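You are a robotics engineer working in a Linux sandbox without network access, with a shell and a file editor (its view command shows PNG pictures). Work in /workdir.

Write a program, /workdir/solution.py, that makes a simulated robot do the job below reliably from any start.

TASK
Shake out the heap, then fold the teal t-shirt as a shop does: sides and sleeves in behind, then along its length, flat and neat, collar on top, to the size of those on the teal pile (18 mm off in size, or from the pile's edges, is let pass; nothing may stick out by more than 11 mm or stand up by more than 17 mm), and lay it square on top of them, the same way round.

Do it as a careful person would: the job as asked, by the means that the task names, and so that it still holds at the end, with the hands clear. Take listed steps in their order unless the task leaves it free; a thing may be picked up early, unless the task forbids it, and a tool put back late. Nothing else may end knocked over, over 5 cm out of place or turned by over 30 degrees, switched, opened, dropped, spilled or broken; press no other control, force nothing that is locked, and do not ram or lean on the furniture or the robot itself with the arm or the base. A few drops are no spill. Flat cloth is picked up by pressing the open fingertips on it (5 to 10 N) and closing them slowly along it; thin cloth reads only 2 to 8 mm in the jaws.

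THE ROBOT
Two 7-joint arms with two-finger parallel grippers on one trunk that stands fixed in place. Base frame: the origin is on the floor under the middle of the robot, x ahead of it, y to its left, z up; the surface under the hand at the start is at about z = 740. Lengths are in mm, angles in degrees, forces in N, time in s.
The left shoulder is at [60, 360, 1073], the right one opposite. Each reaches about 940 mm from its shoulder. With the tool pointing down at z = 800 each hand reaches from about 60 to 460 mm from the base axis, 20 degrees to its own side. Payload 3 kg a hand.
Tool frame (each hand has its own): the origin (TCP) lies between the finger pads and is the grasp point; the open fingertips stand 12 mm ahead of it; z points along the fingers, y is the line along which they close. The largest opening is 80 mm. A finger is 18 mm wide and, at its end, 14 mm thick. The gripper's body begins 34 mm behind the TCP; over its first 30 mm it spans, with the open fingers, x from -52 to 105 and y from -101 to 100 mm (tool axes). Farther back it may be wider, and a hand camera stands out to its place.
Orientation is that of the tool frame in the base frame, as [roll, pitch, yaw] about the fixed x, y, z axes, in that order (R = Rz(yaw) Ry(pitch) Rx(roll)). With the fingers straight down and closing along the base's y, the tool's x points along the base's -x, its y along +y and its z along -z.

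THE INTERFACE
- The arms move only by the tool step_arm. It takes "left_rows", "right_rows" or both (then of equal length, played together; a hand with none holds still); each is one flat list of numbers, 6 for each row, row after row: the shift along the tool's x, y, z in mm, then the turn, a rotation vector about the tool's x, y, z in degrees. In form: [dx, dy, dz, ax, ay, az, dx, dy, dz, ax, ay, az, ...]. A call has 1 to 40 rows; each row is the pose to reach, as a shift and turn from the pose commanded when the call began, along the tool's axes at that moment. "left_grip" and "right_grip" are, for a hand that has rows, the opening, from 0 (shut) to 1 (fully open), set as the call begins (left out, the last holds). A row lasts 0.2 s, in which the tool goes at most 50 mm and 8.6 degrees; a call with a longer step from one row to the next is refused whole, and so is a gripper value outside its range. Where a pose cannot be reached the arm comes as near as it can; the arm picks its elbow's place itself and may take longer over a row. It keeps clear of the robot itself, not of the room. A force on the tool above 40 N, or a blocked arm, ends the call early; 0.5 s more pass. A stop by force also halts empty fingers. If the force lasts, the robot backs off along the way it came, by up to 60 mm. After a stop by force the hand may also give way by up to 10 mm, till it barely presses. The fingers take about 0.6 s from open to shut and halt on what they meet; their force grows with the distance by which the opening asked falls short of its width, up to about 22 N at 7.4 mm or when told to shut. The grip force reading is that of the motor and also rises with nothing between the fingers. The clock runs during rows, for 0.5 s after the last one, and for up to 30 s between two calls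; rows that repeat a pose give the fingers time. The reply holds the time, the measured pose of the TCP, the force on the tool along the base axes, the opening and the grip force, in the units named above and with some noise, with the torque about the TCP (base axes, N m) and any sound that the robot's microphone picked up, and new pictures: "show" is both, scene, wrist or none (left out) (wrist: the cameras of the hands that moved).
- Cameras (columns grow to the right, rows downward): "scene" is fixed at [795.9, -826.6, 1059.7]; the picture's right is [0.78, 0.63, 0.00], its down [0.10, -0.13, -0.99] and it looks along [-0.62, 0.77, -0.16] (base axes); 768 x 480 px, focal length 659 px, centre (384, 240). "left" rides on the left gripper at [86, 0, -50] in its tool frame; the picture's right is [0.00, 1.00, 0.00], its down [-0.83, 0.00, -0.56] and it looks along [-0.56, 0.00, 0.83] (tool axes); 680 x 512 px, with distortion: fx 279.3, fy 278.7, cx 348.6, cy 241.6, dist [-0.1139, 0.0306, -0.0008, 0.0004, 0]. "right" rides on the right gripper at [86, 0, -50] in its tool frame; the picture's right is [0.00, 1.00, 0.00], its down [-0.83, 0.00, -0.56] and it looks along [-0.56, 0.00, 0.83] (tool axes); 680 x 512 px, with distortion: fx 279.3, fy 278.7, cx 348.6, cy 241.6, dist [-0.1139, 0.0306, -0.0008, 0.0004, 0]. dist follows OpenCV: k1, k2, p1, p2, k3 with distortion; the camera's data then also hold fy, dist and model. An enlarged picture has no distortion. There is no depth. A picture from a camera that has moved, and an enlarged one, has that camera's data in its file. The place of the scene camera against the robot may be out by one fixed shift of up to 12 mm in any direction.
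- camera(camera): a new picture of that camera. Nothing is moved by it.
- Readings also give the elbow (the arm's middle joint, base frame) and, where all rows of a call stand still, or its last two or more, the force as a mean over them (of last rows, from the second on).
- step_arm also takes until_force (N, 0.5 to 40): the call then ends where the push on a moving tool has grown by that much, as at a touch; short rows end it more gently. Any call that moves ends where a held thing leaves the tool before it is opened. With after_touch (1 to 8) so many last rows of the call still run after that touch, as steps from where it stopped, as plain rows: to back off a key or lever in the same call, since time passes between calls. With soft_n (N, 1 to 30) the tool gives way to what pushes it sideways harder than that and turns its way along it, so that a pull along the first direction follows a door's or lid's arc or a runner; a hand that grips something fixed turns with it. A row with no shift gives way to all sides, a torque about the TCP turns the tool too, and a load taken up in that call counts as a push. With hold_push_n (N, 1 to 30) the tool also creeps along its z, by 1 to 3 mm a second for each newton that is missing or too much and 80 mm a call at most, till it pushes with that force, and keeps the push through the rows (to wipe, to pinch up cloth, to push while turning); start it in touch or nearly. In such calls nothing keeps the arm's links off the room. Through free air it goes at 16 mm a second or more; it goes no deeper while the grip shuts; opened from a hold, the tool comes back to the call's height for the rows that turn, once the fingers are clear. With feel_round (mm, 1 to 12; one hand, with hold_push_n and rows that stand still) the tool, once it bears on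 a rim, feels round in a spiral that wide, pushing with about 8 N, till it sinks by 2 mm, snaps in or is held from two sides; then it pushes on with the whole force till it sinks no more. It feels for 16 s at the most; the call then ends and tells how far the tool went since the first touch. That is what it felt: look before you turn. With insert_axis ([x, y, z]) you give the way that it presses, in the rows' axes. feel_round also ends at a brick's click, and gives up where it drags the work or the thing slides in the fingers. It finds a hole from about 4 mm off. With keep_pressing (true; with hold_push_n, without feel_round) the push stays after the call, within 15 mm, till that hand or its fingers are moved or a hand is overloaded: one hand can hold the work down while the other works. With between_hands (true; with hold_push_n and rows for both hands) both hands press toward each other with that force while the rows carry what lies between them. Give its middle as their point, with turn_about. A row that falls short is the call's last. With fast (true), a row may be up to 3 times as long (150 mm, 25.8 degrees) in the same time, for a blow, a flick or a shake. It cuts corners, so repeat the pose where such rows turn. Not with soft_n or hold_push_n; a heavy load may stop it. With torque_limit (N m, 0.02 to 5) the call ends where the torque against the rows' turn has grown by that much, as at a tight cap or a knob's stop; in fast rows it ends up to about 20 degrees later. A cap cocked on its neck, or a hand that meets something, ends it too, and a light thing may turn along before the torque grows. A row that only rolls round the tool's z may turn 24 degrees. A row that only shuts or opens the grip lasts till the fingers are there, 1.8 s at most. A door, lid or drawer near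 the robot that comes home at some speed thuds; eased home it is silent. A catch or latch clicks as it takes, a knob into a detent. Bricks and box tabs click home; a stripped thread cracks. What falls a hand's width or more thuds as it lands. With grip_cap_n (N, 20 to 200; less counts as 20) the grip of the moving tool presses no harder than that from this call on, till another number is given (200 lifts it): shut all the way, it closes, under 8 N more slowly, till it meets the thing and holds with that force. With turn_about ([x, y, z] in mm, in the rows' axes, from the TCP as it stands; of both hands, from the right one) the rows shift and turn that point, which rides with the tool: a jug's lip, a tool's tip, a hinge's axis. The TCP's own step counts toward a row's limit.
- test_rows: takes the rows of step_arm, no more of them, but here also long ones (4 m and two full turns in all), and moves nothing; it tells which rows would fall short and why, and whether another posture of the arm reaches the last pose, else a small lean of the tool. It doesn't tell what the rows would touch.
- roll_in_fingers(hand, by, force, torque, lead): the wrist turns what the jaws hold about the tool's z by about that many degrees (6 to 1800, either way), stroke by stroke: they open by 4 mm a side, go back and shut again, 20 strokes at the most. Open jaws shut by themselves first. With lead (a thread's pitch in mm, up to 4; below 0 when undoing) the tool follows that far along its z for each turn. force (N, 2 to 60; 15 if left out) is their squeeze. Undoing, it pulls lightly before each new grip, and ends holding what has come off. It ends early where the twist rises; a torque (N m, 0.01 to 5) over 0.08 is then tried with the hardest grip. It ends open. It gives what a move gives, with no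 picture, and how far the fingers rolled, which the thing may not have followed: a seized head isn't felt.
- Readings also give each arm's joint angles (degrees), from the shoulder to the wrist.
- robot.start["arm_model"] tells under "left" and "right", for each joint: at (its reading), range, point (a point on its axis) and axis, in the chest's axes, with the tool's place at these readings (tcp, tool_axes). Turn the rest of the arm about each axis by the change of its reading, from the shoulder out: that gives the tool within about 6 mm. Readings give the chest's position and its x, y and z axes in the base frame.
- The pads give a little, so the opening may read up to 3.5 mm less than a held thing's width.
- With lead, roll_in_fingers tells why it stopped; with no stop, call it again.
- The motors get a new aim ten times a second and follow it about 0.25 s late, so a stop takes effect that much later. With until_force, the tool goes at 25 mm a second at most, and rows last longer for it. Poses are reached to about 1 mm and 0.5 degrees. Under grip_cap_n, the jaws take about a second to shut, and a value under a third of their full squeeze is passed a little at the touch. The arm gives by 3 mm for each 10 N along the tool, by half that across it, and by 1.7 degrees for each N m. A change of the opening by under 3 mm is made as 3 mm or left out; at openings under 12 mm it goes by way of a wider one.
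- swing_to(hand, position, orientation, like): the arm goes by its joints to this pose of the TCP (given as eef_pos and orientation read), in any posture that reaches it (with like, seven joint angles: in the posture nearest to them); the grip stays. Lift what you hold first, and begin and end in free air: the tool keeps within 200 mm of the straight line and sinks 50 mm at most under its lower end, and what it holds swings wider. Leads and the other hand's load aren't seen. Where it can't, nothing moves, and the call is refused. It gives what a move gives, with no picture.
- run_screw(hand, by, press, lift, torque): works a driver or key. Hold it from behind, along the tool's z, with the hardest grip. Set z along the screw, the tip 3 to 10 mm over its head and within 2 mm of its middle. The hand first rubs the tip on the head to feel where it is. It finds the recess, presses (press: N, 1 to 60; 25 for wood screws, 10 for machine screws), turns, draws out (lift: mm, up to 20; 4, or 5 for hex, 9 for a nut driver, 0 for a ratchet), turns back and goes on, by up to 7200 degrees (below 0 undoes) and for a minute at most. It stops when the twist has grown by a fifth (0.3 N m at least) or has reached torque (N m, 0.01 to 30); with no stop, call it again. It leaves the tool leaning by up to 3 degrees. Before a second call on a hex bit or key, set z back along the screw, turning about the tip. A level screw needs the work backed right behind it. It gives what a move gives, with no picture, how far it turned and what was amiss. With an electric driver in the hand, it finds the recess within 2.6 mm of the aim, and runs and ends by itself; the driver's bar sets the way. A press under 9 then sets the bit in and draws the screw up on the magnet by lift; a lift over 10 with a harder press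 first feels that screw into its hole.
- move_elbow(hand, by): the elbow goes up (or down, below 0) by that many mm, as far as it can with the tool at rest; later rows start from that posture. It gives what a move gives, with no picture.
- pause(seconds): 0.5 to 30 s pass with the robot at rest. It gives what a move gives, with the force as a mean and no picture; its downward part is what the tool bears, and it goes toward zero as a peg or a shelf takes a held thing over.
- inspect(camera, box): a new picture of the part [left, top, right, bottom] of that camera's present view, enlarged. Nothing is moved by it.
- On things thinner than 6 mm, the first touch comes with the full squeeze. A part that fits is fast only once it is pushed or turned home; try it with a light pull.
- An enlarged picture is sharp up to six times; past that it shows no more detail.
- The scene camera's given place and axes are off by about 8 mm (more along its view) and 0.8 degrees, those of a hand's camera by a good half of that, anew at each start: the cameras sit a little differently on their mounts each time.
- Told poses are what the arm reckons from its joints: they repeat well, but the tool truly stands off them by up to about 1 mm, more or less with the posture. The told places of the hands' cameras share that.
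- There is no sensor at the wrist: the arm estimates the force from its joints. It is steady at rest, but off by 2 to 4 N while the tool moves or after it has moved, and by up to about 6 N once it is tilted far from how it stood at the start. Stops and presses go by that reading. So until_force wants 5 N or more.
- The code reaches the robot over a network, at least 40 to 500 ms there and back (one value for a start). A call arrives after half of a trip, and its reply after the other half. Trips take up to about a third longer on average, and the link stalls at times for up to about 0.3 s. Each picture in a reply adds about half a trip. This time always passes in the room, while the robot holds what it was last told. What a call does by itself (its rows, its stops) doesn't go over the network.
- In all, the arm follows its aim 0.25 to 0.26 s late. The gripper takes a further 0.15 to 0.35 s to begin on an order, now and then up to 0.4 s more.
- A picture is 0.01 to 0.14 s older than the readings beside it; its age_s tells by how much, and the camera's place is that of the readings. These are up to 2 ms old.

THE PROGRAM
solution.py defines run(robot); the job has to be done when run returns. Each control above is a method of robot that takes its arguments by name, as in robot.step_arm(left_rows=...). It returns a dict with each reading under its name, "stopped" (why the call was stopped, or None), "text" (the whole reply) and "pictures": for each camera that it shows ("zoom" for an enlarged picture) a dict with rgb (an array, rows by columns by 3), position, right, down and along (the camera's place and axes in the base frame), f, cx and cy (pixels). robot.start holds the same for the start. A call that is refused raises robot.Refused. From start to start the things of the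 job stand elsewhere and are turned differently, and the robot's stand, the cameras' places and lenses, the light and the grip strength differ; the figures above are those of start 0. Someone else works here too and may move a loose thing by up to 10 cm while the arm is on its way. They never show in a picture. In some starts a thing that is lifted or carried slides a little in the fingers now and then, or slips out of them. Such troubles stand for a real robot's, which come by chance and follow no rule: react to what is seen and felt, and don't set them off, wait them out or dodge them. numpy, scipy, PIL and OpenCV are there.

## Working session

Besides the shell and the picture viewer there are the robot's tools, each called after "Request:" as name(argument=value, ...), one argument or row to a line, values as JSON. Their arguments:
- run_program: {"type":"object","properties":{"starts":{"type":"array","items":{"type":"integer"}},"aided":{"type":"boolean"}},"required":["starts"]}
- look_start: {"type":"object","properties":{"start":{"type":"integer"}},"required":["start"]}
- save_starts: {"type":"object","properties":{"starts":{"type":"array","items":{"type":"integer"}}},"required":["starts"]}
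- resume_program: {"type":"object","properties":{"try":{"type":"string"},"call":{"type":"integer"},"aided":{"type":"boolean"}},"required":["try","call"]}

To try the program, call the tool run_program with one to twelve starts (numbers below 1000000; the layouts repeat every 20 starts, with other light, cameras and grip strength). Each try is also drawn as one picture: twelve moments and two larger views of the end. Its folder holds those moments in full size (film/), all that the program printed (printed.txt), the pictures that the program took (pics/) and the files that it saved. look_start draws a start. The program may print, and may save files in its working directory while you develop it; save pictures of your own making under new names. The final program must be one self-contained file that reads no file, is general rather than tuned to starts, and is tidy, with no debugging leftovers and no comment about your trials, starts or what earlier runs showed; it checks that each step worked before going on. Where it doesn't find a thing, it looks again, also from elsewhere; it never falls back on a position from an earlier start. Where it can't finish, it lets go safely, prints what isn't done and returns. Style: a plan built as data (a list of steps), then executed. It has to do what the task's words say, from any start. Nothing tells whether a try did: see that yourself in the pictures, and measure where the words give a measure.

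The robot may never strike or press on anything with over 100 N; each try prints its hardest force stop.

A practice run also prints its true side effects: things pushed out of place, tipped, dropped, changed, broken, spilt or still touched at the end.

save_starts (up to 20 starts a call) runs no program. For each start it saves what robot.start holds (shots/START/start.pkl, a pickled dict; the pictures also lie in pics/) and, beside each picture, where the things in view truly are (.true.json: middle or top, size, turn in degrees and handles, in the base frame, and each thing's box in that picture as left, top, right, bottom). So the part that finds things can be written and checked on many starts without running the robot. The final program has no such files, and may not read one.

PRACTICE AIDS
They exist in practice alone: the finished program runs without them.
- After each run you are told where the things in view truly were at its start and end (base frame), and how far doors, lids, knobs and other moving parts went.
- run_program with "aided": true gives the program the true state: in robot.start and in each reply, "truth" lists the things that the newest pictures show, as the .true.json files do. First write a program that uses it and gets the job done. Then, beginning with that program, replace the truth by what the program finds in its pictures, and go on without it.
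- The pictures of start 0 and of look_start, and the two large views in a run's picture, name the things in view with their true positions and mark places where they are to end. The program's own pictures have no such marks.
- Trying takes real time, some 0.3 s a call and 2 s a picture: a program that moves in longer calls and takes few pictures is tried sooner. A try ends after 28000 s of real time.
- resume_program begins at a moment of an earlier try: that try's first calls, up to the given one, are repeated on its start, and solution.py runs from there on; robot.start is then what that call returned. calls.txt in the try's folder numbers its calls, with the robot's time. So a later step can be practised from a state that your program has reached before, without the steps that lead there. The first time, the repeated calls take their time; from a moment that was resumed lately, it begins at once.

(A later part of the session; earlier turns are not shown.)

```bash
cd /workdir && cat src/e9.py
```

```text
MID = 15.0
WIDTH, LENGTH = 208.0, 238.0
PILE_TOP = 781.0
PARK = {h: ((440, 460 * SIDE[h], 1080), down(-30 * SIDE[h])) for h in HANDS}
HOME = {"left": [10, -25, 0, 135, 0, 70, 35], "right": [-10, -25, 0, 135, 0, 70, -35]}
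SURVEY = ((470, 330, 1300, 0, -17, 0), (520, 480, 1080, -55, 0, 0), (480, 330, 1120, 0, 20, 0),
          (560, 220, 1080, 45, -5, 0), (500, 330, 1100, 0, -5, 25))
ACROSS = {h: -90 * SIDE[h] for h in HANDS}
ALONG = {h: 0 for h in HANDS}


def closing(direction, near):
    """The yaw nearest to the given one at which the jaws close along a direction."""
    return wrap(heading(direction) - 90, near, 180)


def by_hand(points):
    return dict(zip(HANDS, sorted(points, key=lambda q: -q[1])))


def course(start, end):
    """Places and headings of the pile on a smooth way along which it only ever slides sideways."""
    (a, ha), (b, hb) = start, end
    d = np.linalg.norm(b - a)
    way = CubicHermiteSpline([0, 1], [a, b], [1.1 * d * left_of(toward(h)) for h in (ha, hb)])
    return [(way(s), heading(way(s, 1)) - 90) for s in np.linspace(0, 1, int(d / 15) + 2)]


def sharpest(way):
    return max(abs(hb - ha) / np.linalg.norm(b - a) for (a, ha), (b, hb) in zip(way, way[1:]))


class Job:
    def __init__(self, robot, V):
        self.robot, self.arms, self.V = robot, Arms(robot), V
        self.arms.note(robot.start)

    # ------------------------------------------------------------ looking
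    def survey(self):
        A = self.arms
        shots = [(h, self.robot.start["pictures"][h]) for h in HANDS]
        for x, y, z, yaw, pitch, roll in SURVEY:
            r = A.move({h: ((x, SIDE[h] * y, z), down(SIDE[h] * yaw, pitch, SIDE[h] * roll)) for h in HANDS}, hold=1, show="wrist", tag="survey")
            shots += [(h, r["pictures"][h]) for h in HANDS]
        A.mounts = mount_errors(shots)
        A.move({"right": ((500, -450, 1250), down(0, -20)), "left": PARK["left"]}, tag="overview")
        self.pile_at = min(patches(A.picture("right"), 775), key=lambda p: p.middle[1]).middle
        self.measure_pile()
        self.pile_home = (self.pile_at, heading(self.pile_up))

    def measure_pile(self, name="pile", z=775):
        A = self.arms
        p = A.cmd["right"][0]
        A.move({"right": [(at(p, max(p[2], 930)), None), ((self.pile_at[0] + 50, self.pile_at[1], 1100), down(0, -25))]}, grip={"right": 1}, hold=1, tag=name + " look")
        self.untwist()
        pile = min(patches(A.picture("right"), z), key=lambda p: np.linalg.norm(p.middle - self.pile_at))
        dump(name, pile, [self.pile_at], A.truth)
        if pile.shows_print and len(pile.print):
            self.pile_at, self.pile_up, length, width = box_of(pile, pile.pink.mean(0) - pile.print.mean(0))
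            log("PILE", name, self.pile_at.round(1), round(heading(self.pile_up), 1), round(length), round(width), A.boxes)

    def shirt_in(self, pic, z=TABLE + 4):
        found = [p for p in patches(pic, z) if np.linalg.norm(p.middle - self.pile_at) > 130]
        if not found:
            raise Trouble("no shirt in view")
        return found[0]

    def look(self, name, z=TABLE + 4, where=(470, MID, 1330), side=None):
        A = self.arms
        A.move({"right": (where, down(0, -17)), "left": [PARK["left"]] + ([((side, MID + 380, 870), down(-90, 50))] if side else [])}, grip={k: 1 for k in HANDS}, hold=1, tag="look " + name)
        if side:
            self.robot.inspect(camera="left", box=[130, 130, 570, 350]); A.n += 1
            A.move({"left": PARK["left"]}, tag="park")
        self.untwist()
        shirt = self.shirt_in(A.picture("right"), z)
        dump(name, shirt, truth=A.truth)
        log("   truth", name, A.truth)
        return shirt

    def untwist(self):
        A = self.arms
        for h in HANDS:
            if abs(A.last[h + "_joint angles"][2]) > 80:
                try:
                    A.last = self.robot.swing_to(hand=h, position=A.last[h + "_eef_pos"], orientation=A.last[h + "_orientation"], like=HOME[h])
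                    A.n += 1
                    A.cmd[h] = A.pose(h)
                    log("untwist", h, A.last[h + "_joint angles"])
                except self.robot.Refused as e:
                    log("untwist refused", e)

    # ------------------------------------------------------------ handling
    def holding(self, hands):
        if min(self.arms.width(h) for h in hands) < 0.5:
            raise Trouble("the shirt slipped out")

    def pinch(self, grasps, opening=48.0, follow=None, top=TABLE):
        """grasps: hand -> (xy, orientation)"""
        A = self.arms
        A.move({h: [(at(q, top + 100), R), (at(q, top + 24), R)] for h, (q, R) in grasps.items()}, grip={h: opening / 80 for h in grasps}, tag="hover")
        A.move({h: (at(q, top + 17), R) for h, (q, R) in grasps.items()}, hold=3, hold_push_n=6, may_stop=True, tag="touch")
        bare = [h for h in grasps if A.pose(h)[0][2] < TABLE + 13.3]
        if bare:
            A.move({h: (at(A.cmd[h][0], TABLE + 14.3), None) for h in bare}, tag="BARE")
        push = {} if bare else {"hold_push_n": 6}
        ends = {h: A.cmd[h][0] + at(follow[h] if follow else (0, 0), 0) for h in grasps}
        r = A.move({h: (ends[h], None) for h in grasps}, step=4, grip={h: 0 for h in grasps}, may_stop=True, tag="shut", **push)
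        if r["stopped"] or max(A.width(h) for h in grasps) > 22:
            A.move({h: (at(ends[h], max(A.cmd[h][0][2], TABLE + 14.5)), None) for h in grasps}, hold=3, grip={h: 0 for h in grasps}, tag="RESHUT")
        return all(A.width(h) > 0.5 for h in grasps)

    def pinch_edges(self, edges, near, depth, slant=0.0, top=TABLE):
        """edges: hand -> (point on the edge, outward direction)"""
        A = self.arms
        for deep, margin in ((depth, 7.0), (depth + 10, 0.0)):
            opening = deep + margin
            grasps = {h: (q + (margin - opening / 2) * out, lean(down(closing(out, near[h])), -out, slant)) for h, (q, out) in edges.items()}
            if self.pinch(grasps, opening, {h: -out * opening / 2 for h, (q, out) in edges.items()}, top):
                return
            log("MISSED edge")
            A.move({h: [(None, None)] * 2 + [(A.cmd[h][0] + (0, 0, 40), None)] for h in edges}, grip={h: 0.5 for h in edges}, tag="again")
        raise Trouble("the edge did not come into the jaws")

    def pinch_tips(self, shirt, tips, inset=15):
        turn = 90 - heading(tips["left"] - tips["right"]) if len(tips) == 2 else 0
        grasps = {}
        for h, tip in tips.items():
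            out = shirt.outward(tip)
            grasps[h] = (tip - inset * out, down(closing(left_of(out), -60 * SIDE[h] - turn / 2 if len(tips) == 2 else 0)))
        if not self.pinch(grasps):
            raise Trouble("the cloth did not come into the jaws")

    def let_go(self, hands, opening=80.0, wipe=None, **kw):
        """Open, then brush the held end flat with the trailing finger on the way up."""
        A = self.arms
        goals = {}
        for h in hands:
            p = A.cmd[h][0]
            q = p + at(wipe[h] if wipe else (0, 0), 0)
            goals[h] = [(p, None)] * 3 + [(p + (q - p) * s, None) for s in (1 / 3, 2 / 3, 1)] + [(q + (0, 0, 70), None)]
        A.move(goals, grip={h: opening / 80 for h in hands}, tag="release", **kw)

    def clear(self):
        A = self.arms
        A.cmd = {h: A.pose(h) for h in HANDS}
        A.move({h: [(None, None)] * 3 for h in HANDS}, grip={h: 1 for h in HANDS}, may_stop=True, tag="clear")
        for h in HANDS:
            p = A.cmd[h][0]
            out = unit(p[:2] - SHOULDER[h])
            r = np.clip(np.linalg.norm(p[:2] - SHOULDER[h]), 380, 700)
            try:
                A.move({h: (at(SHOULDER[h] + r * out, max(p[2], 950)), None)}, tag="up")
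            except Trouble:
                pass

    def shake(self, hands):
        A = self.arms
        offs = [(0, 0), (50, 30), (-50, -10), (-50, -10), (50, 30), (50, 30), (-50, -10), (-50, -10), (40, 20), (0, 0)]
        A.play({h: [(A.cmd[h][0] + (dx, 0, dz), A.cmd[h][1]) for dx, dz in offs] for h in hands}, fast=True, tag="shake")
        self.holding(hands)

    def take_tail(self, h):
        """Hang the shirt from one hand, draw it out along the table, and take its far end with the other."""
        A, o, s = self.arms, other(h), SIDE[h]
        aside = ((400, -s * 480, 1150), down(0))
        A.move({h: [(A.cmd[h][0] + (0, 0, 120), None), ((430, -s * 50, 1330), down(0)), ((450, -s * 100, 1260), down(0)), ((480, s * 380, 790), down(0))],
                o: [aside] * 3 + [((480, -s * 150, 1300), down(0, -17))]}, grip={o: 1}, hold=1, tag="drag")
        self.holding([h])
        shirt = self.shirt_in(A.picture(o))
        tip = shirt.farthest(A.pose(h)[0])
        dump("tail", shirt, [tip], A.truth)
        self.pinch_tips(shirt, {o: tip}, 12)

    def spread(self, span, hang, end, shake=True, edge=False, release=(48, 0), pitch=0):
        """Both hands hold: lift, stretch, shake, lay."""
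        A = self.arms
        p = {h: A.cmd[h][0] for h in HANDS}
        turn = 90 - heading(p["left"] - p["right"])
        yaw = {h: np.clip(yaw_of(h, *A.cmd[h]) + turn, *sorted((50 * SIDE[h], -150 * SIDE[h]))) for h in HANDS}
        z = TABLE + hang + 60

        def both(x, half, z, tilt=0):
            return {h: ((x, MID + SIDE[h] * half, z), lean(down(yaw[h]), (-1, 0), tilt)) for h in HANDS}

        A.move({h: [(p[h] + (0, 0, 60), None), both(430, span / 2, z)[h]] for h in HANDS}, tag="lift")
        A.move(both(430, span / 2 + 70, z), step=5, until_force=5, tag="taut")
        half = (A.pose("left")[0][1] - A.pose("right")[0][1] - 14) / 2
        log("span", 2 * half)
        A.move(both(430, half, z), tag="ease")
        if shake:
            self.shake(HANDS)
        self.holding(HANDS)
        start = max(end - hang - 60, 265)
        if edge:
            way = [(215, z), (215, z), (215, z), (225, z - 110), (330, z - 150)]
        else:
            way = [(start, z), (start, z), (start, z - 35)]
        way += [(end - 50, TABLE + 60, pitch), (end, TABLE + 22, pitch)]
        A.move({h: [both(w[0], half, *w[1:])[h] for w in way] for h in HANDS}, step=40, tag="lay")
        self.let_go(HANDS, release[0], {h: vec(release[1], 0) for h in HANDS})

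    def by_diagonal(self, h, tails):
        for k in range(tails):
            self.take_tail(h)
            if k < tails - 1:
                self.let_go([h])
                h = other(h)
        self.spread(430, 350, 720)

    def by_hem(self, shirt, corners):
        V = self.V
        across = unit(corners["left"] - corners["right"])
        up = left_of(across) * np.sign(left_of(across) @ (shirt.middle - corners["left"]))
        out = {h: SIDE[h] * across for h in HANDS}
        turn = heading(across) - 90
        if V["hem"] == "side":
            edges = {h: (shirt.edge(shirt.edge(q - 25 * out[h] + 40 * up, -up) + 9 * up, out[h]), out[h]) for h, q in corners.items()}
            self.pinch_edges(edges, {h: turn for h in HANDS}, 22)
        elif V["hem"] == "across":
            edges = {h: (shirt.edge(shirt.edge(q - 40 * out[h] + 20 * up, out[h]) - 12 * out[h], -up), -up) for h, q in corners.items()}
            self.pinch_edges(edges, {h: ACROSS[h] + turn for h in HANDS}, 17)
        else:
            self.pinch_tips(shirt, corners, 10)
        self.spread(260, 490, 750, V["shake"], V["over_edge"], V["hem_release"])

    def draw_sleeves(self, shirt, body):
        A = self.arms
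        self.pinch_edges({h: (self.cuff(shirt, body, h), body.out[h]) for h in HANDS}, ALONG, 20)
        A.move({h: (A.cmd[h][0] + (0, 0, 14), None) for h in HANDS}, tag="ease up")
        pull = {h: at(body.out[h] * max(272 - body.reach[h], 10), 0) for h in HANDS}
        A.move({h: (A.cmd[h][0] + pull[h], None) for h in HANDS}, step=5, until_force=5, tag="draw")
        A.move({h: (A.cmd[h][0] - at(4 * body.out[h], 6), None) for h in HANDS}, tag="ease")
        self.let_go(HANDS, 30, {h: 25 * body.out[h] for h in HANDS})

    def cuff(self, shirt, body, h):
        return shirt.edge(body.cuffs[h] - 14 * body.up - 50 * body.out[h], body.out[h])

    # ------------------------------------------------------------ steps
    def shake_out(self):
        A = self.arms
        A.move({"right": ((480, -300, 1150), down(0, -25))}, hold=1, tag="heap look")
        heap = self.shirt_in(A.picture("right"), 790)
        dump("heap", heap, [heap.middle], A.truth)
        A.move({"right": [(at(heap.middle, 950), down(0)), (at(heap.middle, 810), down(0))]}, tag="heap")
        A.move({"right": (None, None)}, grip={"right": 0}, tag="shut")
        A.move({"right": ((480, -250, 1180), down(0))}, tag="lift")
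        self.shake(["right"])
        try:
            self.by_diagonal("right", 2)
        except Trouble as e:
            log("TROUBLE", e)
            self.clear()

    def lay_out(self):
        A = self.arms
        last, drawn = "diagonal", 0
        for attempt in range(11):
            shirt = self.look(last)
            body = Body(shirt)
            log("STATE", last, "area", shirt.area, body.info, body.open, "print", shirt.shows_print)
            if time.time() - T0 > 3300:
                break
            try:
                if body.open and shirt.shows_print:
                    last, drawn = "swap", 0
                    self.pinch_tips(shirt, {"left": body.cuffs["right"]})
                    self.by_diagonal("left", 1)
                elif body.open and (min(body.reach.values()) > 240 or drawn == 2 or drawn and min(body.reach.values()) > 205):
                    self.flat = (shirt, body)
                    return
                elif body.open:
                    last, drawn = "drawn", drawn + 1
                    self.draw_sleeves(shirt, body)
                else:
                    kind, points = ("sleeves", list(body.cuffs.values())) if body.square and last in ("hem", "drawn") else next_hold(shirt)
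                    log("   next", kind, np.round(points).tolist())
                    tails = 2 if last in ("hang", "trouble") else 1
                    last, drawn = kind, 0
                    if kind == "hem":
                        self.by_hem(shirt, by_hand(points))
                    elif kind == "sleeves":
                        self.pinch_tips(shirt, by_hand(points))
                        self.spread(380, 410, 725)
                    else:
                        h = "left" if points[0][1] > 0 else "right"
                        self.pinch_tips(shirt, {h: points[0]})
                        self.by_diagonal(h, tails)
            except Trouble as e:
                log("TROUBLE", e)
                self.clear()
                last = "trouble"
        raise Trouble("the shirt would not lie flat")

    def turn_over(self, lines, inward, near, rest, slant, release):
        """Carry what the hands hold over the fold line, on which lines gives a point for each."""
        A = self.arms
        goals = {}
        for h, line in lines.items():
            p = A.cmd[h][0]
            radius = (line - p[:2]) @ inward + 1
            R = down(closing(inward, near[h]))
            goals[h] = [(at(p[:2] + inward * radius * (1 - np.cos(a)), p[2] + 0.85 * radius * np.sin(a) + (rest - p[2]) * a / np.pi),
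                         lean(R, -inward, slant * (p[0] + 2 * radius * inward[0] < 600) * max(0, -np.cos(a)))) for a in np.linspace(0, np.pi, 13)[1:]]
        A.move(goals, step=30, tag="fold", show="wrist")
        self.holding(lines)
        self.let_go(list(lines), release[0], {h: inward * release[1] for h in lines})

    def fold_side(self, far):
        A, V, near = self.arms, self.V[far], other(far)
        shirt, body = self.flat
        up, out = body.up, body.out[far]
        stations = {far: 15.0, near: body.length - 110}
        if far == "left":
            half = {h: WIDTH / 2 for h in HANDS}
        else:
            shirt = self.look("side", TABLE + 6, side=540)
            s = np.arange(40, body.length - 70, 20.0)
            folded = np.array([(shirt.edge(body.hem + k * up, -out) - body.hem) @ -out for k in s])
            log("FIRST fold at", folded.round())
            half = {h: np.clip(WIDTH - np.polyval(np.polyfit(s, folded, 1), k), 94, 114) for h, k in stations.items()}
            body.cuffs[far] = shirt.extreme(out + 0.2 * up)
        end = shirt.edge(body.hem + 100 * up + 140 * out, -up)
        edges = {far: (shirt.edge(end + 14 * up, out), out), near: (self.cuff(shirt, body, far), out)}
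        log("SIDE", far, V, {h: q.round().tolist() for h, (q, _) in edges.items()}, half)
        A.move({far: (at(edges[far][0], 900), down(0)), near: ((400, MID - SIDE[far] * 100, 950), down(0))}, tag="pre")
        self.pinch_edges(edges, ALONG, V["depth"])
        self.turn_over({h: body.hem + stations[h] * up + half[h] * out for h in HANDS}, -out, ALONG, TABLE + V["rest"], V["slant"], V["release"])
        A.move({near: [((420, SIDE[near] * 230, 880), down(0)), ((440, SIDE[near] * 300, 1050), None)]}, tag="back")

    def fold_length(self):
        A, V = self.arms, self.V
        _, body = self.flat
        strip = self.look("strip", TABLE + 8, side=540)
        middle, up, length, width = box_of(strip, body.up)
        log("STRIP", middle.round(), round(heading(up), 1), round(length), round(width))
        line = middle - np.clip((474 - length) / 4, 0, 5) * up
        out = up if V["route"] in "AC" else -up
        across = left_of(up) * np.sign(left_of(up)[1])
        self.pinch_edges({h: (strip.edge(middle + SIDE[h] * (width / 2 - 21) * across, out), out) for h in HANDS}, ACROSS, V["end_depth"])
        self.turn_over({h: line for h in HANDS}, -out, ACROSS, TABLE + 34, V["end_slant"], V["end_release"])
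        packet = self.look("packet", TABLE + 14, (min(line[0] - 120 * out[0] + 40, 590), MID, 1180), side=line[0] - 120 * out[0])
        self.packet = (packet, *box_of(packet, -out))
        log("PACKET", self.packet[1].round(), round(heading(self.packet[2]), 1), round(self.packet[3]), round(self.packet[4]))

    def push_pile(self, way, s, slant):
        """Slide the pile along a way, to the left (s = 1) or right, with the open fingers against its side."""
        A = self.arms
        gap = 9 * np.cos(np.radians(slant)) + 12 * np.sin(np.radians(slant)) - (3 if slant else 0)

        def pose(c, deg, gap):
            n = s * left_of(toward(deg))
            return at(c - n * (107.5 + gap), 762), lean(down(90 + deg), n, slant)

        p, R = pose(*way[0], gap + 30)
        A.move({"right": [(at(p, 900), R), (p, R)]}, grip={"right": 1}, tag="beside")
        A.move({"right": [pose(c, deg, gap) for c, deg in way]}, step=17, tag="push")
        A.move({"right": pose(*way[-1], gap + 25)}, tag="off")
        self.pile_at = way[-1][0]

    def fetch_pile(self):
        route = self.V["route"]
        if route in "CD":
            return
        _, middle, open_end, length, _ = self.packet
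        self.measure_pile()
        here = (self.pile_at, heading(self.pile_up))
        if route == "A":
            way = course(here, (middle - (length / 2 + 147) * open_end, heading(open_end)))
        else:
            way = min((course(here, (vec(x, -258), deg)) for x in (460, 480, 500) for deg in (-12, -6, 0, 6, 12)), key=sharpest)
        log("COURSE", way[-1], round(250 * sharpest(way)))
        self.push_pile(way, 1, 0)
        if route == "A":
            A = self.arms
            A.move({"right": [(at(A.cmd["right"][0], 930), None), ((self.pile_at[0] + 50, self.pile_at[1], 1100), down(0, -25))]}, hold=1, tag="fetched look")
            self.untwist()
            pile = min(patches(A.picture("right"), 775), key=lambda p: np.linalg.norm(p.middle - self.pile_at))
            dump("fetched", pile, [self.pile_at], A.truth)
            if pile.area < 56000 and pile.shows_print:
                self.pile_at, self.pile_up, length, width = box_of(pile, pile.pink.mean(0) - pile.print.mean(0))
            else:
                log("MERGED")
                self.pile_up = toward(way[-1][1])
            log("PILE fetched", self.pile_at.round(1), round(heading(self.pile_up), 1), A.boxes)
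        else:
            self.measure_pile("fetched")

    def transfer(self):
        A, V = self.arms, self.V
        packet, middle, open_end, length, width = self.packet
        across = left_of(open_end) * np.sign(left_of(open_end)[1])
        offsets = {h: SIDE[h] * (width / 2 - 25) for h in HANDS} if V["route"] in "AB" else {"right": 0.0}
        edges = {h: (packet.edge(middle + t * across, -open_end), -open_end) for h, t in offsets.items()}
        if V["route"] == "A":
            A.move({h: (at(q + 60 * open_end, 950), down(ACROSS[h])) for h, (q, _) in edges.items()}, tag="pre")
        self.pinch_edges(edges, ACROSS, V["deep"], 6, TABLE + 8)
        held = {h: A.cmd[h][0] for h in offsets}
        inset = np.mean([(p[:2] - middle) @ open_end for p in held.values()]) + length / 2
        hang, up = length - inset + 12, self.pile_up
        log("inset", inset)

        def over_pile(h, before, z, slant=0):
            q = self.pile_at + (inset - length / 2 - 2 + before) * up + offsets[h] * left_of(up)
            return at(q, PILE_TOP + z), lean(down(closing(up, ACROSS[h])), up, slant)

        if V["route"] == "A":
            A.move({h: [(held[h] + at(25 * open_end, 65), None), over_pile(h, 235, 65)] for h in offsets}, step=25, tag="raise")
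            way = [(120, 55, 6)]
        else:
            arc = np.linspace(0, np.pi / 2, 7)[1:]
            A.move({h: [(p + at(open_end * 0.9 * hang * (1 - np.cos(a)), hang * np.sin(a)), down(closing(open_end, ACROSS[h]))) for a in arc]
                    + [(at(p[:2] + 0.6 * hang * open_end, PILE_TOP + hang + 45), None)] for h, p in held.items()}, step=30, tag="raise")
            A.move({h: over_pile(h, hang + 35, hang + 45) for h in offsets}, step=30, turn=6, hold=3, tag="carry", show="scene")
            way = [(hang + 30, hang + 5, 0), (hang - 5, hang - 45, 0), (100, 85, V["lay_slant"] / 2)]
        self.holding(offsets)
        way += [(30, 40, V["lay_slant"]), (0, 28, V["lay_slant"])]
        A.move({h: [over_pile(h, *w) for w in way] for h in offsets}, step=25, hold=1, tag="lay", show="wrist")
        self.let_go(list(offsets), V["lay_release"][0], {h: -up * V["lay_release"][1] for h in offsets})
        if "left" in offsets:
            A.move({"left": [(A.cmd["left"][0] + (40, 0, 80), None), PARK["left"]]}, tag="park")

    def inspect_pile(self, name):
        A = self.arms
        c, up = self.pile_at, self.pile_up
        self.measure_pile(name, 795)
        log("   truth", name, A.truth)
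        self.robot.inspect(camera="right", box=[200, 90, 480, 330]); A.n += 1
        self.seen = (self.pile_at, heading(self.pile_up))
        self.pile_at, self.pile_up = c, up
        h = "left" if c[1] > -400 else "right"
        A.move({h: [((c[0], c[1] + 360, 1000), down(-90, 25)), ((c[0], c[1] + 360, 865), down(-90, 52))]}, hold=1, tag="side view")
        self.robot.inspect(camera=h, box=[210, 170, 490, 310]); A.n += 1
        A.move({h: ((c[0], c[1] + 360, 1050), down(0))}, tag="up")
        if h == "left":
            A.move({"left": PARK["left"]}, tag="park")

    def smooth(self):
        A, V = self.arms, self.V
        self.inspect_pile("laid")
        c, up = self.pile_at, self.pile_up
        R = down(closing(left_of(up), 0))
        for s, t in ((-95, -60), (-95, 60), (95, 60), (95, -60)):
            q = c + s * up + t * left_of(up)
            if V["smooth"] == "pat":
                A.move({"right": [(at(q, 870), R), (at(q, PILE_TOP + 30), R)]}, grip={"right": 0.55}, tag="over")
                A.move({"right": (at(q, PILE_TOP + 23), R)}, hold=3, hold_push_n=8, tag="pat")
                A.move({"right": (at(q, 870), R)}, tag="up")
            else:
                a, b = q - np.sign(s) * 70 * up, q + np.sign(s) * 35 * up
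                A.move({"right": [(at(a, 870), R), (at(a, PILE_TOP + 34), R), (at(b, PILE_TOP + 32), R), (at(b, 870), R)]}, grip={"right": 0.3}, step=25, tag="stroke")
        self.inspect_pile("smoothed")

    def return_pile(self):
        if self.V["route"] in "CD":
            return
        here = (self.pile_at, heading(self.pile_up))
        self.push_pile(course(self.pile_home, here)[::-1], -1, 30)
        self.pile_up = toward(self.pile_home[1])
        self.inspect_pile("done")
        log("HOME", self.pile_home)


def run(robot):
    k = layout(robot)
    sides = [dict(depth=d, rest=r, slant=sl, release=rel) for d, r, sl, rel in (
        (15, 22, 0, (16, 35)), (22, 22, 0, (16, 35)), (15, 22, 0, (40, 55)), (22, 22, 0, (40, 55)), (15, 24, 0, (60, 0)), (22, 24, 18, (60, 0)),
        (15, 24, 18, (26, 40)), (22, 24, 18, (26, 40)))]
    V = dict(hem=("side", "across", "tips")[k % 3], shake=k % 2 == 0, over_edge=k // 2 % 3 != 1, hem_release=((26, 35), (48, 0))[k // 3 % 4 == 2],
             left=sides[k % 8], right=sides[(k + 3 + k // 8) % 8], route="ABCD"[k % 4], end_depth=(24, 32, 18)[k // 4], end_slant=(12, 0, 12)[k // 4],
             end_release=((26, 40), (40, 55), (18, 35))[k // 4], deep=(26, 36, 20)[k // 4], lay_slant=(12, 6, 18)[k // 4], lay_release=((34, 35), (50, 50), (50, 0))[k // 4],
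             smooth=("pat", "stroke")[(k + k // 4) % 2])
    log(V)
    job = Job(robot, V)
    try:
        job.survey()
        job.shake_out()
        job.lay_out()
        job.fold_side("left")
        job.fold_side("right")
        job.fold_length()
        job.fetch_pile()
        job.transfer()
        job.smooth()
        job.return_pile()
    except Trouble as e:
        log("FAILED", e)
        job.clear()
```

```bash
cd /workdir && cat src/vis.py src/cal.py src/fit.py src/choose.py src/variant.py
```

```text
# ---------------------------------------------------------------- vision
X0, X1, Y0, Y1, PX = 150.0, 950.0, -1100.0, 700.0, 2.0


def project(p, P):
    Q = P - p["position"]
    z = Q @ p["along"]
    x, y = Q @ p["right"] / z, Q @ p["down"] / z
    inside = (z > 0) & (x * x + y * y < 3.5)
    if p.get("dist") is not None:
        k1, k2, p1, p2, k3 = p["dist"]
        r2 = x * x + y * y
        g = 1 + k1 * r2 + k2 * r2 ** 2 + k3 * r2 ** 3
        x, y = x * g + 2 * p1 * x * y + p2 * (r2 + 2 * x * x), y * g + p1 * (r2 + 2 * y * y) + 2 * p2 * x * y
    return np.where(inside, p["f"] * x + p["cx"], -1e4), p.get("fy", p["f"]) * y + p["cy"]


def plan_view(p, z=TABLE + 4):
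    X, Y = np.meshgrid(np.arange(X1, X0, -PX), np.arange(Y1, Y0, -PX), indexing="ij")
    u, v = project(p, np.stack([X, Y, np.full_like(X, z)], -1))
    return cv2.remap(p["rgb"], u.astype("f4"), v.astype("f4"), cv2.INTER_LINEAR)


def to_xy(rc):
    return vec(X1, Y1) - PX * np.asarray(rc, float)


def to_px(xy):
    r, c = (vec(X1, Y1) - np.asarray(xy)[:2]) / PX
    return int(round(c)), int(round(r))


def left_of(u):
    return vec(-u[1], u[0])


def toward(deg):
    return vec(np.cos(np.radians(deg)), np.sin(np.radians(deg)))


class Patch:
    """A piece of teal cloth as it shows from above."""

    def __init__(self, mask, pink, holes, image):
        self.mask, self.image = mask, image
        self.points = to_xy(np.argwhere(mask))
        rim = max(cv2.findContours(mask.astype("u1"), cv2.RETR_EXTERNAL, cv2.CHAIN_APPROX_NONE)[0], key=len)
        self.rim = to_xy(rim[:, 0, ::-1])
        self.middle = self.points.mean(0)
        self.area = len(self.points) * PX ** 2
        self.pink = to_xy(np.argwhere(mask & pink))
        self.print = to_xy(np.argwhere(mask & holes))
        self.shows_print = len(self.pink) * PX ** 2 > 250

    def outward(self, tip, reach=45):
        d = np.linalg.norm(self.points - tip, axis=1)
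        return unit(tip - self.points[d < d.min() + reach].mean(0))

    def farthest(self, origin):
        return self.rim[np.argmax(np.linalg.norm(self.rim - origin[:2], axis=1))]

    def extreme(self, direction):
        return self.rim[np.argmax(self.rim @ direction)]

    def covers(self, xy):
        rc = ((vec(X1, Y1) - xy) / PX).reshape(-1, 2)
        return ndi.map_coordinates(self.mask.astype("f4"), rc.T, order=1).reshape(np.shape(xy)[:-1]) > 0.5

    def edge(self, start, direction, limit=400):
        """The last point of the cloth on a ray."""
        ray = start + np.arange(0, limit, 0.5)[:, None] * direction
        on = np.nonzero(self.covers(ray))[0]
        return ray[on[-1]] if len(on) else start


def patches(pic, z=TABLE + 4):
    image = plan_view(pic, z)
    r, g, b = np.moveaxis(cv2.GaussianBlur(image.astype("f4"), (0, 0), 0.7), -1, 0)
    teal = ndi.binary_opening((g - r > 0.11 * (g + r) + 2) & (g > 0.85 * b))
    pink = ndi.binary_opening((r - g > 0.06 * (r + g)) & (b > 0.86 * g) & (r > 1.5 * np.median(r[teal]) + 30), iterations=2) if teal.any() else teal
    pink = ndi.binary_propagation(pink & ndi.binary_dilation(teal, iterations=4), mask=pink) & ndi.binary_dilation(teal, iterations=18)
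    whole = ndi.binary_fill_holes(teal | (ndi.binary_dilation(pink, iterations=2) & ndi.binary_closing(teal | pink, iterations=3)))
    labels, n = ndi.label(whole)
    sizes = np.bincount(labels.ravel(), teal.ravel())[1:] * PX ** 2
    return [Patch(labels == 1 + k, pink, ~teal, image) for k in np.argsort(-sizes) if sizes[k] > 8000]


def box_of(patch, along):
    """Middle, direction, length and width of the rectangle round a folded shirt that lies about along this direction."""
    u = unit(along)
    for _ in range(3):
        v = left_of(u)
        s, t = patch.points @ u, patch.points @ v
        stations = np.linspace(s.min() + 25, s.max() - 45, 12)
        sides = np.array([[t[np.abs(s - k) < 4].min(), t[np.abs(s - k) < 4].max()] for k in stations])
        slope = np.polyfit(stations, sides.mean(1), 1)[0]
        u = unit(u + slope * v)
    v = left_of(u)
    s, t = patch.points @ u, patch.points @ v
    lo, hi = np.percentile(s, [0.5, 99.8])
    a, b = np.percentile(t, [0.7, 99.3])
    return u * (lo + hi) / 2 + v * (a + b) / 2, u, hi - lo + 3, b - a + 3


def find_hem(patch):
    """The best square end of the outline: (fit, left corner, right corner), seen with the hem at the bottom."""
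    best = (0.0, None, None)
    for deg in range(0, 360, 20):
        up = toward(deg)
        for _ in range(3):
            a, b = patch.extreme(left_of(up) - 1.3 * up), patch.extreme(-left_of(up) - 1.3 * up)
            if np.linalg.norm(a - b) < 200:
                break
            up = -left_of(unit(a - b))
        width = np.linalg.norm(a - b)
        if not 260 < width < 385:
            continue
        s, t = np.meshgrid(np.arange(-25, 200, 5.0), np.arange(-30, width + 31, 5.0))
        for shear in (-0.2, -0.1, 0.0, 0.1, 0.2):
            on = patch.covers(b + s[..., None] * up + (t + shear * s)[..., None] * left_of(up))
            inner, outer = (s > 8) & (t > 8) & (t < width - 8), (s < -12) | (t < -14) | (t > width + 14)
            fit = on[inner].mean() ** 2 * (1 - on[outer].mean())
            if fit > best[0]:
                best = (fit, a, b)
    return best


NECKLINE = np.array([(0, -15), (20, -14), (40, -9), (55, 0), (64, -7), (80, -18), (110, -31), (140, -44)], float)


def find_neck(patch, hem_middle, up):
    """The neckline and shoulders at the far end from the hem: (misfit, middle between the collar's points, up)."""
    t = np.arange(-115, 116, 5.0)
    shape = np.interp(np.abs(t), *NECKLINE.T)
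    lateral = np.arange(-220, 221, 5.0)
    top = np.array([(patch.edge(hem_middle + k * left_of(up), up, 600) - hem_middle) @ up for k in lateral])
    fits = []
    for shift in np.arange(-70, 71, 2.0):
        seen = np.interp(t + shift, lateral, top) - shape
        basis = np.column_stack([np.ones_like(t), t, (t / 115) ** 2])
        c = np.linalg.lstsq(basis, seen, rcond=None)[0]
        fits.append((np.std(seen - basis @ c) + 0.1 * abs(c[2]) + 3 * abs(c[1]), shift, c[0], c[1]))
    misfit, shift, length, slope = min(fits)
    return misfit, hem_middle + length * up + shift * left_of(up), unit(up - slope * left_of(up))


class Body:
    """The shirt's trunk, as if it lay open with its collar toward the robot."""

    def __init__(self, patch):
        up = vec(-1, 0)
        for _ in range(2):
            across = left_of(up)
            hem = np.median([patch.edge(patch.middle + t * across, -up) @ up for t in range(-120, 121, 20)])
            stations = np.arange(50, 211, 10.0)
            sides = np.array([[patch.edge((hem + s) * up + (patch.middle @ across) * across, d * across) @ across for d in (1, -1)] for s in stations])
            slope, offset = np.polyfit(stations, sides.mean(1), 1)
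            self.hem, up = hem * up + offset * across, unit(up + slope * across)
        widths = sides[:, 0] - sides[:, 1]
        misfit, self.neck, _ = find_neck(patch, self.hem, up)
        self.length = np.linalg.norm(self.neck - self.hem)
        self.up = unit(self.neck - self.hem)
        self.out = {h: -SIDE[h] * left_of(self.up) for h in HANDS}
        self.corners = {h: patch.extreme(self.out[h] - self.up) for h in HANDS}
        self.cuffs = {h: patch.extreme(self.out[h] + 0.2 * self.up) for h in HANDS}
        self.reach = {h: (self.cuffs[h] - self.neck) @ self.out[h] for h in HANDS}
        self.square = 285 < widths.min() and widths.max() < 375 and self.up[0] < -0.9
        self.open = self.square and misfit < 6.5 and 425 < self.length < 515
        self.info = f"w{widths.min():.0f}-{widths.max():.0f} m{misfit:.1f} L{self.length:.0f} r{self.reach['left']:.0f},{self.reach['right']:.0f}"


NSAVE = [0]


def dump(name, patch, pts=(), truth=None):
    im = patch.image.copy()
    cv2.imwrite(f"raw{NSAVE[0]:02d}_{name}.png", im[..., ::-1])
    cv2.drawContours(im, cv2.findContours(patch.mask.astype("u1"), cv2.RETR_EXTERNAL, cv2.CHAIN_APPROX_NONE)[0], -1, (255, 255, 0), 1)
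    for q in pts:
        cv2.circle(im, to_px(q), 3, (255, 0, 0), -1)
    if truth:
        for q, s in zip(truth["own_corners"] + [truth["neck"]], ("H1", "H2", "S1", "S2", "N")):
            cv2.drawMarker(im, to_px(q), (255, 255, 255), 0, 5)
            cv2.putText(im, s, tuple(np.add(to_px(q), 4)), 0, 0.4, (255, 255, 255))
        json.dump(truth, open(f"dbg{NSAVE[0]:02d}_{name}.json", "w"))
    cv2.imwrite(f"dbg{NSAVE[0]:02d}_{name}.png", im[..., ::-1])
    NSAVE[0] += 1


# ---------------------------------------------------------------- calibration
from itertools import combinations
from scipy.optimize import least_squares
from scipy.interpolate import CubicHermiteSpline


SP, SR = 0.6, 0.08


def axes(pic):
    return np.column_stack([pic["right"], pic["down"], pic["along"]])


def remount(pic, error):
    """The picture with its camera shifted (mm) and turned (degrees) in the camera's own axes."""
    R = axes(pic)
    turned = R @ Rot.from_rotvec(error[3:], degrees=True).as_matrix()
    return dict(pic, position=pic["position"] + R @ error[:3], right=turned[:, 0], down=turned[:, 1], along=turned[:, 2])


def sight_lines(pic, pixels):
    K = np.array([[pic["f"], 0, pic["cx"]], [0, pic.get("fy", pic["f"]), pic["cy"]], [0, 0, 1]])
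    flat = cv2.undistortPointsIter(np.float64(pixels).reshape(-1, 1, 2), K, vec(pic.get("dist", np.zeros(5))), None, None,
                                   (cv2.TERM_CRITERIA_COUNT, 20, 0))
    rays = np.column_stack([flat.reshape(-1, 2), np.ones(len(flat))])
    return rays / np.linalg.norm(rays, axis=1, keepdims=True)


def mount_errors(shots):
    """How each hand camera sits on its mount, from sight lines that must meet. shots: list of (hand, picture)."""
    sift = cv2.SIFT_create(1200, contrastThreshold=0.02, enable_precise_upscale=True)
    found = []
    for _, pic in shots:
        keys, desc = sift.detectAndCompute(cv2.cvtColor(pic["rgb"], cv2.COLOR_RGB2GRAY), None)
        found.append((sight_lines(pic, [k.pt for k in keys]), desc))

    def misses(cams, i, j, a, b):
        a, b = a @ axes(cams[i]).T, b @ axes(cams[j]).T
        base, n = cams[j]["position"] - cams[i]["position"], np.cross(a, b)
        sine = np.linalg.norm(n, axis=1) + 1e-9
        da, db = (np.sum(np.cross(base, r) * n, 1) / sine ** 2 for r in (b, a))
        usable = (sine > 0.1) & (np.minimum(da, db) > 200) & (np.maximum(da, db) < 1500)
        return np.degrees(n @ base / sine / np.hypot(da, db)), usable

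    def cameras(x):
        errors = x.reshape(-1, 6)
        return [remount(pic, errors[HANDS.index(h)] + own) for (h, pic), own in zip(shots, errors[2:])]

    pairs = []
    for i, j in combinations(range(len(shots)), 2):
        good = [m for m, n in cv2.BFMatcher().knnMatch(found[i][1], found[j][1], k=2) if m.distance < 0.75 * n.distance]
        if len(good) >= 8:
            pairs.append((i, j, found[i][0][[m.queryIdx for m in good]], found[j][0][[m.trainIdx for m in good]]))
    prior = np.r_[np.tile([3, 3, 7, 0.3, 0.3, 0.3], 2), np.tile([SP, SP, SP, SR, SR, SR], len(shots))]
    x = np.zeros(len(prior))
    for gate in (2.0, 0.5, 0.3):
        cams, kept = cameras(x), []
        for i, j, a, b in pairs:
            miss, usable = misses(cams, i, j, a, b)
            ok = usable & (np.abs(miss) < gate)
            if ok.sum() >= 5:
                kept.append((i, j, a[ok][::1 + ok.sum() // 60], b[ok][::1 + ok.sum() // 60]))

        def cost(x):
            cams = cameras(x)
            return np.concatenate([x / prior] + [misses(cams, *k)[0] / 0.08 for k in kept])

        x = least_squares(cost, x, loss="soft_l1", x_scale=prior, ftol=1e-4).x
    log("calibration", sum(len(k[2]) for k in kept), np.round(np.std(cost(x)[len(x):]) * 0.08, 3), x[:12].round(2).tolist(), x[12:].reshape(-1, 6).std(0).round(2))
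    return dict(zip(HANDS, x.reshape(-1, 6)))


# ---------------------------------------------------------------- the shirt's shape
# Half of a flat t-shirt's outline: (from the hem, from the middle line).
HALF = np.array([(0, 172), (293, 172), (270, 235), (383, 262), (444, 140), (470, 80), (488, 55), (479, 40), (474, 20), (473, 0)], float)
OUTLINE = np.vstack([HALF, HALF[-2::-1] * (1, -1)])
MARKS = {"hem": HALF[0], "cuff": HALF[2], "sleeve": HALF[3], "shoulder": HALF[4], "collar": HALF[6]}


def signed_distance(mask, cell):
    return cell * np.where(mask, 0.5 - ndi.distance_transform_edt(mask), ndi.distance_transform_edt(~mask) - 0.5)


FIELD = signed_distance(cv2.fillPoly(np.zeros((700, 700), "u1"), [np.int32(np.round((OUTLINE[:, ::-1] + (700, 450)) * 8))], 1, shift=4) > 0, 2.0)


def off_shirt(st):
    """How far points in the flat shirt's own axes lie outside its outline."""
    return ndi.map_coordinates(FIELD, np.moveaxis((st + (450, 700)) / 2, -1, 0), order=1, mode="nearest")


class Lay:
    """The flat shirt, folded once along a line (or not at all) and laid on the table.

    x: the heading and offset of the line on the shirt, then the heading and place of the line on the table."""

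    def __init__(self, x):
        self.x = x
        self.own = np.array([toward(x[0]), left_of(toward(x[0]))])
        self.own_origin = vec(270, 0) - x[1] * self.own[1]
        self.axes = np.array([toward(x[2]), left_of(toward(x[2]))])
        self.origin = vec(x[3:])

    def layers(self, xy):
        ab = (xy - self.origin) @ self.axes.T
        return [np.maximum(off_shirt(self.own_origin + (ab * (1, s)) @ self.own), -ab[..., 1]) for s in (1, -1)]

    def off(self, xy):
        return np.minimum(*self.layers(xy))

    def side(self, st):
        """How far points of the flat shirt lie from the line, below 0 on the part that is turned over."""
        return (st - self.own_origin) @ self.own[1]

    def place(self, st):
        """Where points of the flat shirt lie, and whether they are on the part that is turned over."""
        ab = (st - self.own_origin) @ self.own.T
        turned = ab[..., 1] < 0
        return self.origin + np.stack([ab[..., 0], np.abs(ab[..., 1])], -1) @ self.axes, turned


def fit_lay(patch, line=90):
    """The lay that explains an outline best, and its misfit. line: about how the fold runs on the table."""
    k = np.arange(-360, 361, 12.0)
    grid = np.stack(np.meshgrid(k, k), -1).reshape(-1, 2)
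    if not hasattr(fit_lay, "shapes"):
        fit_lay.shapes, fit_lay.lines = [], []
        for angle in range(0, 360, 6):
            for offset in range(0, 301, 15):
                lay = Lay((angle, offset, 0, 0, 0))
                middle = (grid + (0, 300))[lay.off(grid + (0, 300)) < 0].mean(0)
                fit_lay.shapes.append(lay.off(grid + middle) < 0)
                fit_lay.lines.append((angle, offset, middle))
        fit_lay.shapes = np.array(fit_lay.shapes, "f4")
    turns = line + np.arange(-20, 21, 4)
    seen = np.array([patch.covers(patch.middle + grid @ np.array([toward(a), left_of(toward(a))])) for a in turns], "f4")
    common = fit_lay.shapes @ seen.T
    share = common / (fit_lay.shapes.sum(1)[:, None] + seen.sum(1) - common)
    field = signed_distance(patch.mask, PX)
    rim = patch.rim[::4]
    dense = np.vstack([np.linspace(a, b, int(np.linalg.norm(a - b) / 12) + 1, endpoint=False) for a, b in zip(OUTLINE, np.roll(OUTLINE, -1, 0))])

    weight = np.where(np.abs(dense[:, 1]) > 180, 0.25, 1.0)

    def misses(x):
        lay = Lay(x)
        outside = ndi.map_coordinates(field, ((vec(X1, Y1) - lay.place(dense)[0]) / PX).T, order=1, mode="nearest")
        off = lay.off(rim)
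        return np.r_[np.where(off > 0, off, 0.6 * off), weight * np.maximum(outside, 0)]

    found, tried = [], []
    for i in np.argsort(-share.max(1))[:300]:
        angle, offset, middle = fit_lay.lines[i]
        turn = turns[share[i].argmax()]
        if len(tried) < 10 and all(max(abs(wrap(angle - a)), abs(offset - o) / 2.5, abs(wrap(turn - t))) > 20 for a, o, t in tried):
            tried.append((angle, offset, turn))
            x = (angle, offset, turn, *(patch.middle - middle @ np.array([toward(turn), left_of(toward(turn))])))
            best = least_squares(misses, x, loss="soft_l1", f_scale=5, x_scale=(1, 4, 1, 4, 4), diff_step=None, max_nfev=25)
            found.append((best.cost, Lay(best.x)))
    cost, lay = min(found, key=lambda f: f[0])
    return lay, cost / len(rim)


def corner_of(patch, lay, mark):
    """The corner of the outline at a mark of the flat shirt; None where it is hidden or lies on other cloth."""
    expected = lay.place(mark)[0]
    near = patch.rim[np.linalg.norm(patch.rim - expected, axis=1) < 75]
    if not len(near):
        return None
    corner = near[np.argmax(near @ unit(expected - patch.middle))]
    inner, turned = lay.place(mark + 12 * unit((270, 0) - mark))
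    covered = lay.layers(inner[None])[1 - int(turned)][0] < 0 and abs(lay.side(mark)) > 60
    return None if covered or np.linalg.norm(corner - expected) > 65 else corner


def next_hold(shirt):
    """What to take hold of to open the shirt further: ("hem" | "sleeves" | "hang", points)."""
    lay, misfit = fit_lay(shirt)
    log("   misfit", round(misfit), np.round(lay.x))
    both = lambda name: [MARKS[name] * (1, s) for s in (1, -1)]
    if misfit < 50:
        hems, tips = ([corner_of(shirt, lay, m) for m in both(name)] for name in ("hem", "sleeve"))
        hem_free = all(q is not None for q in hems) and np.linalg.norm(hems[0] - hems[1]) > 270
        if hem_free and max(min(lay.side(m) for m in both(name)) for name in ("hem", "cuff")) > 150:
            return "hem", hems
        for k, mark in enumerate(both("shoulder")):
            if tips[k] is None and abs(lay.side(mark)) < 90:
                tips[k] = shirt.extreme(unit(lay.place(mark)[0] - shirt.middle) + 0.5 * vec(1, 0))
        if all(q is not None for q in tips) and np.linalg.norm(tips[0] - tips[1]) > 250:
            return "sleeves", tips
        if hem_free:
            return "hem", hems
    return "hang", [shirt.farthest(shirt.middle)]


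LAYOUTS = np.array([[334, -511, 1060], [336, -507, 1103], [314, -419, 1090], [402, -539, 1030], [383, -448, 1037], [385, -550, 1029], [365, -564, 1067], [375, -557, 1015], [374, -454, 1050], [396, -432, 1110], [370, -469, 1115], [302, -456, 1094], [375, -432, 1084], [327, -495, 1108], [429, -517, 1018], [431, -538, 1064], [436, -525, 1025], [390, -546, 1015], [373, -559, 1016], [433, -460, 1051]])


def layout(robot):
    d = np.linalg.norm(LAYOUTS - vec(robot.start["right_eef_pos"]), axis=1)
    log("layout", d.argmin(), round(d.min()))
    return int(d.argmin())
```

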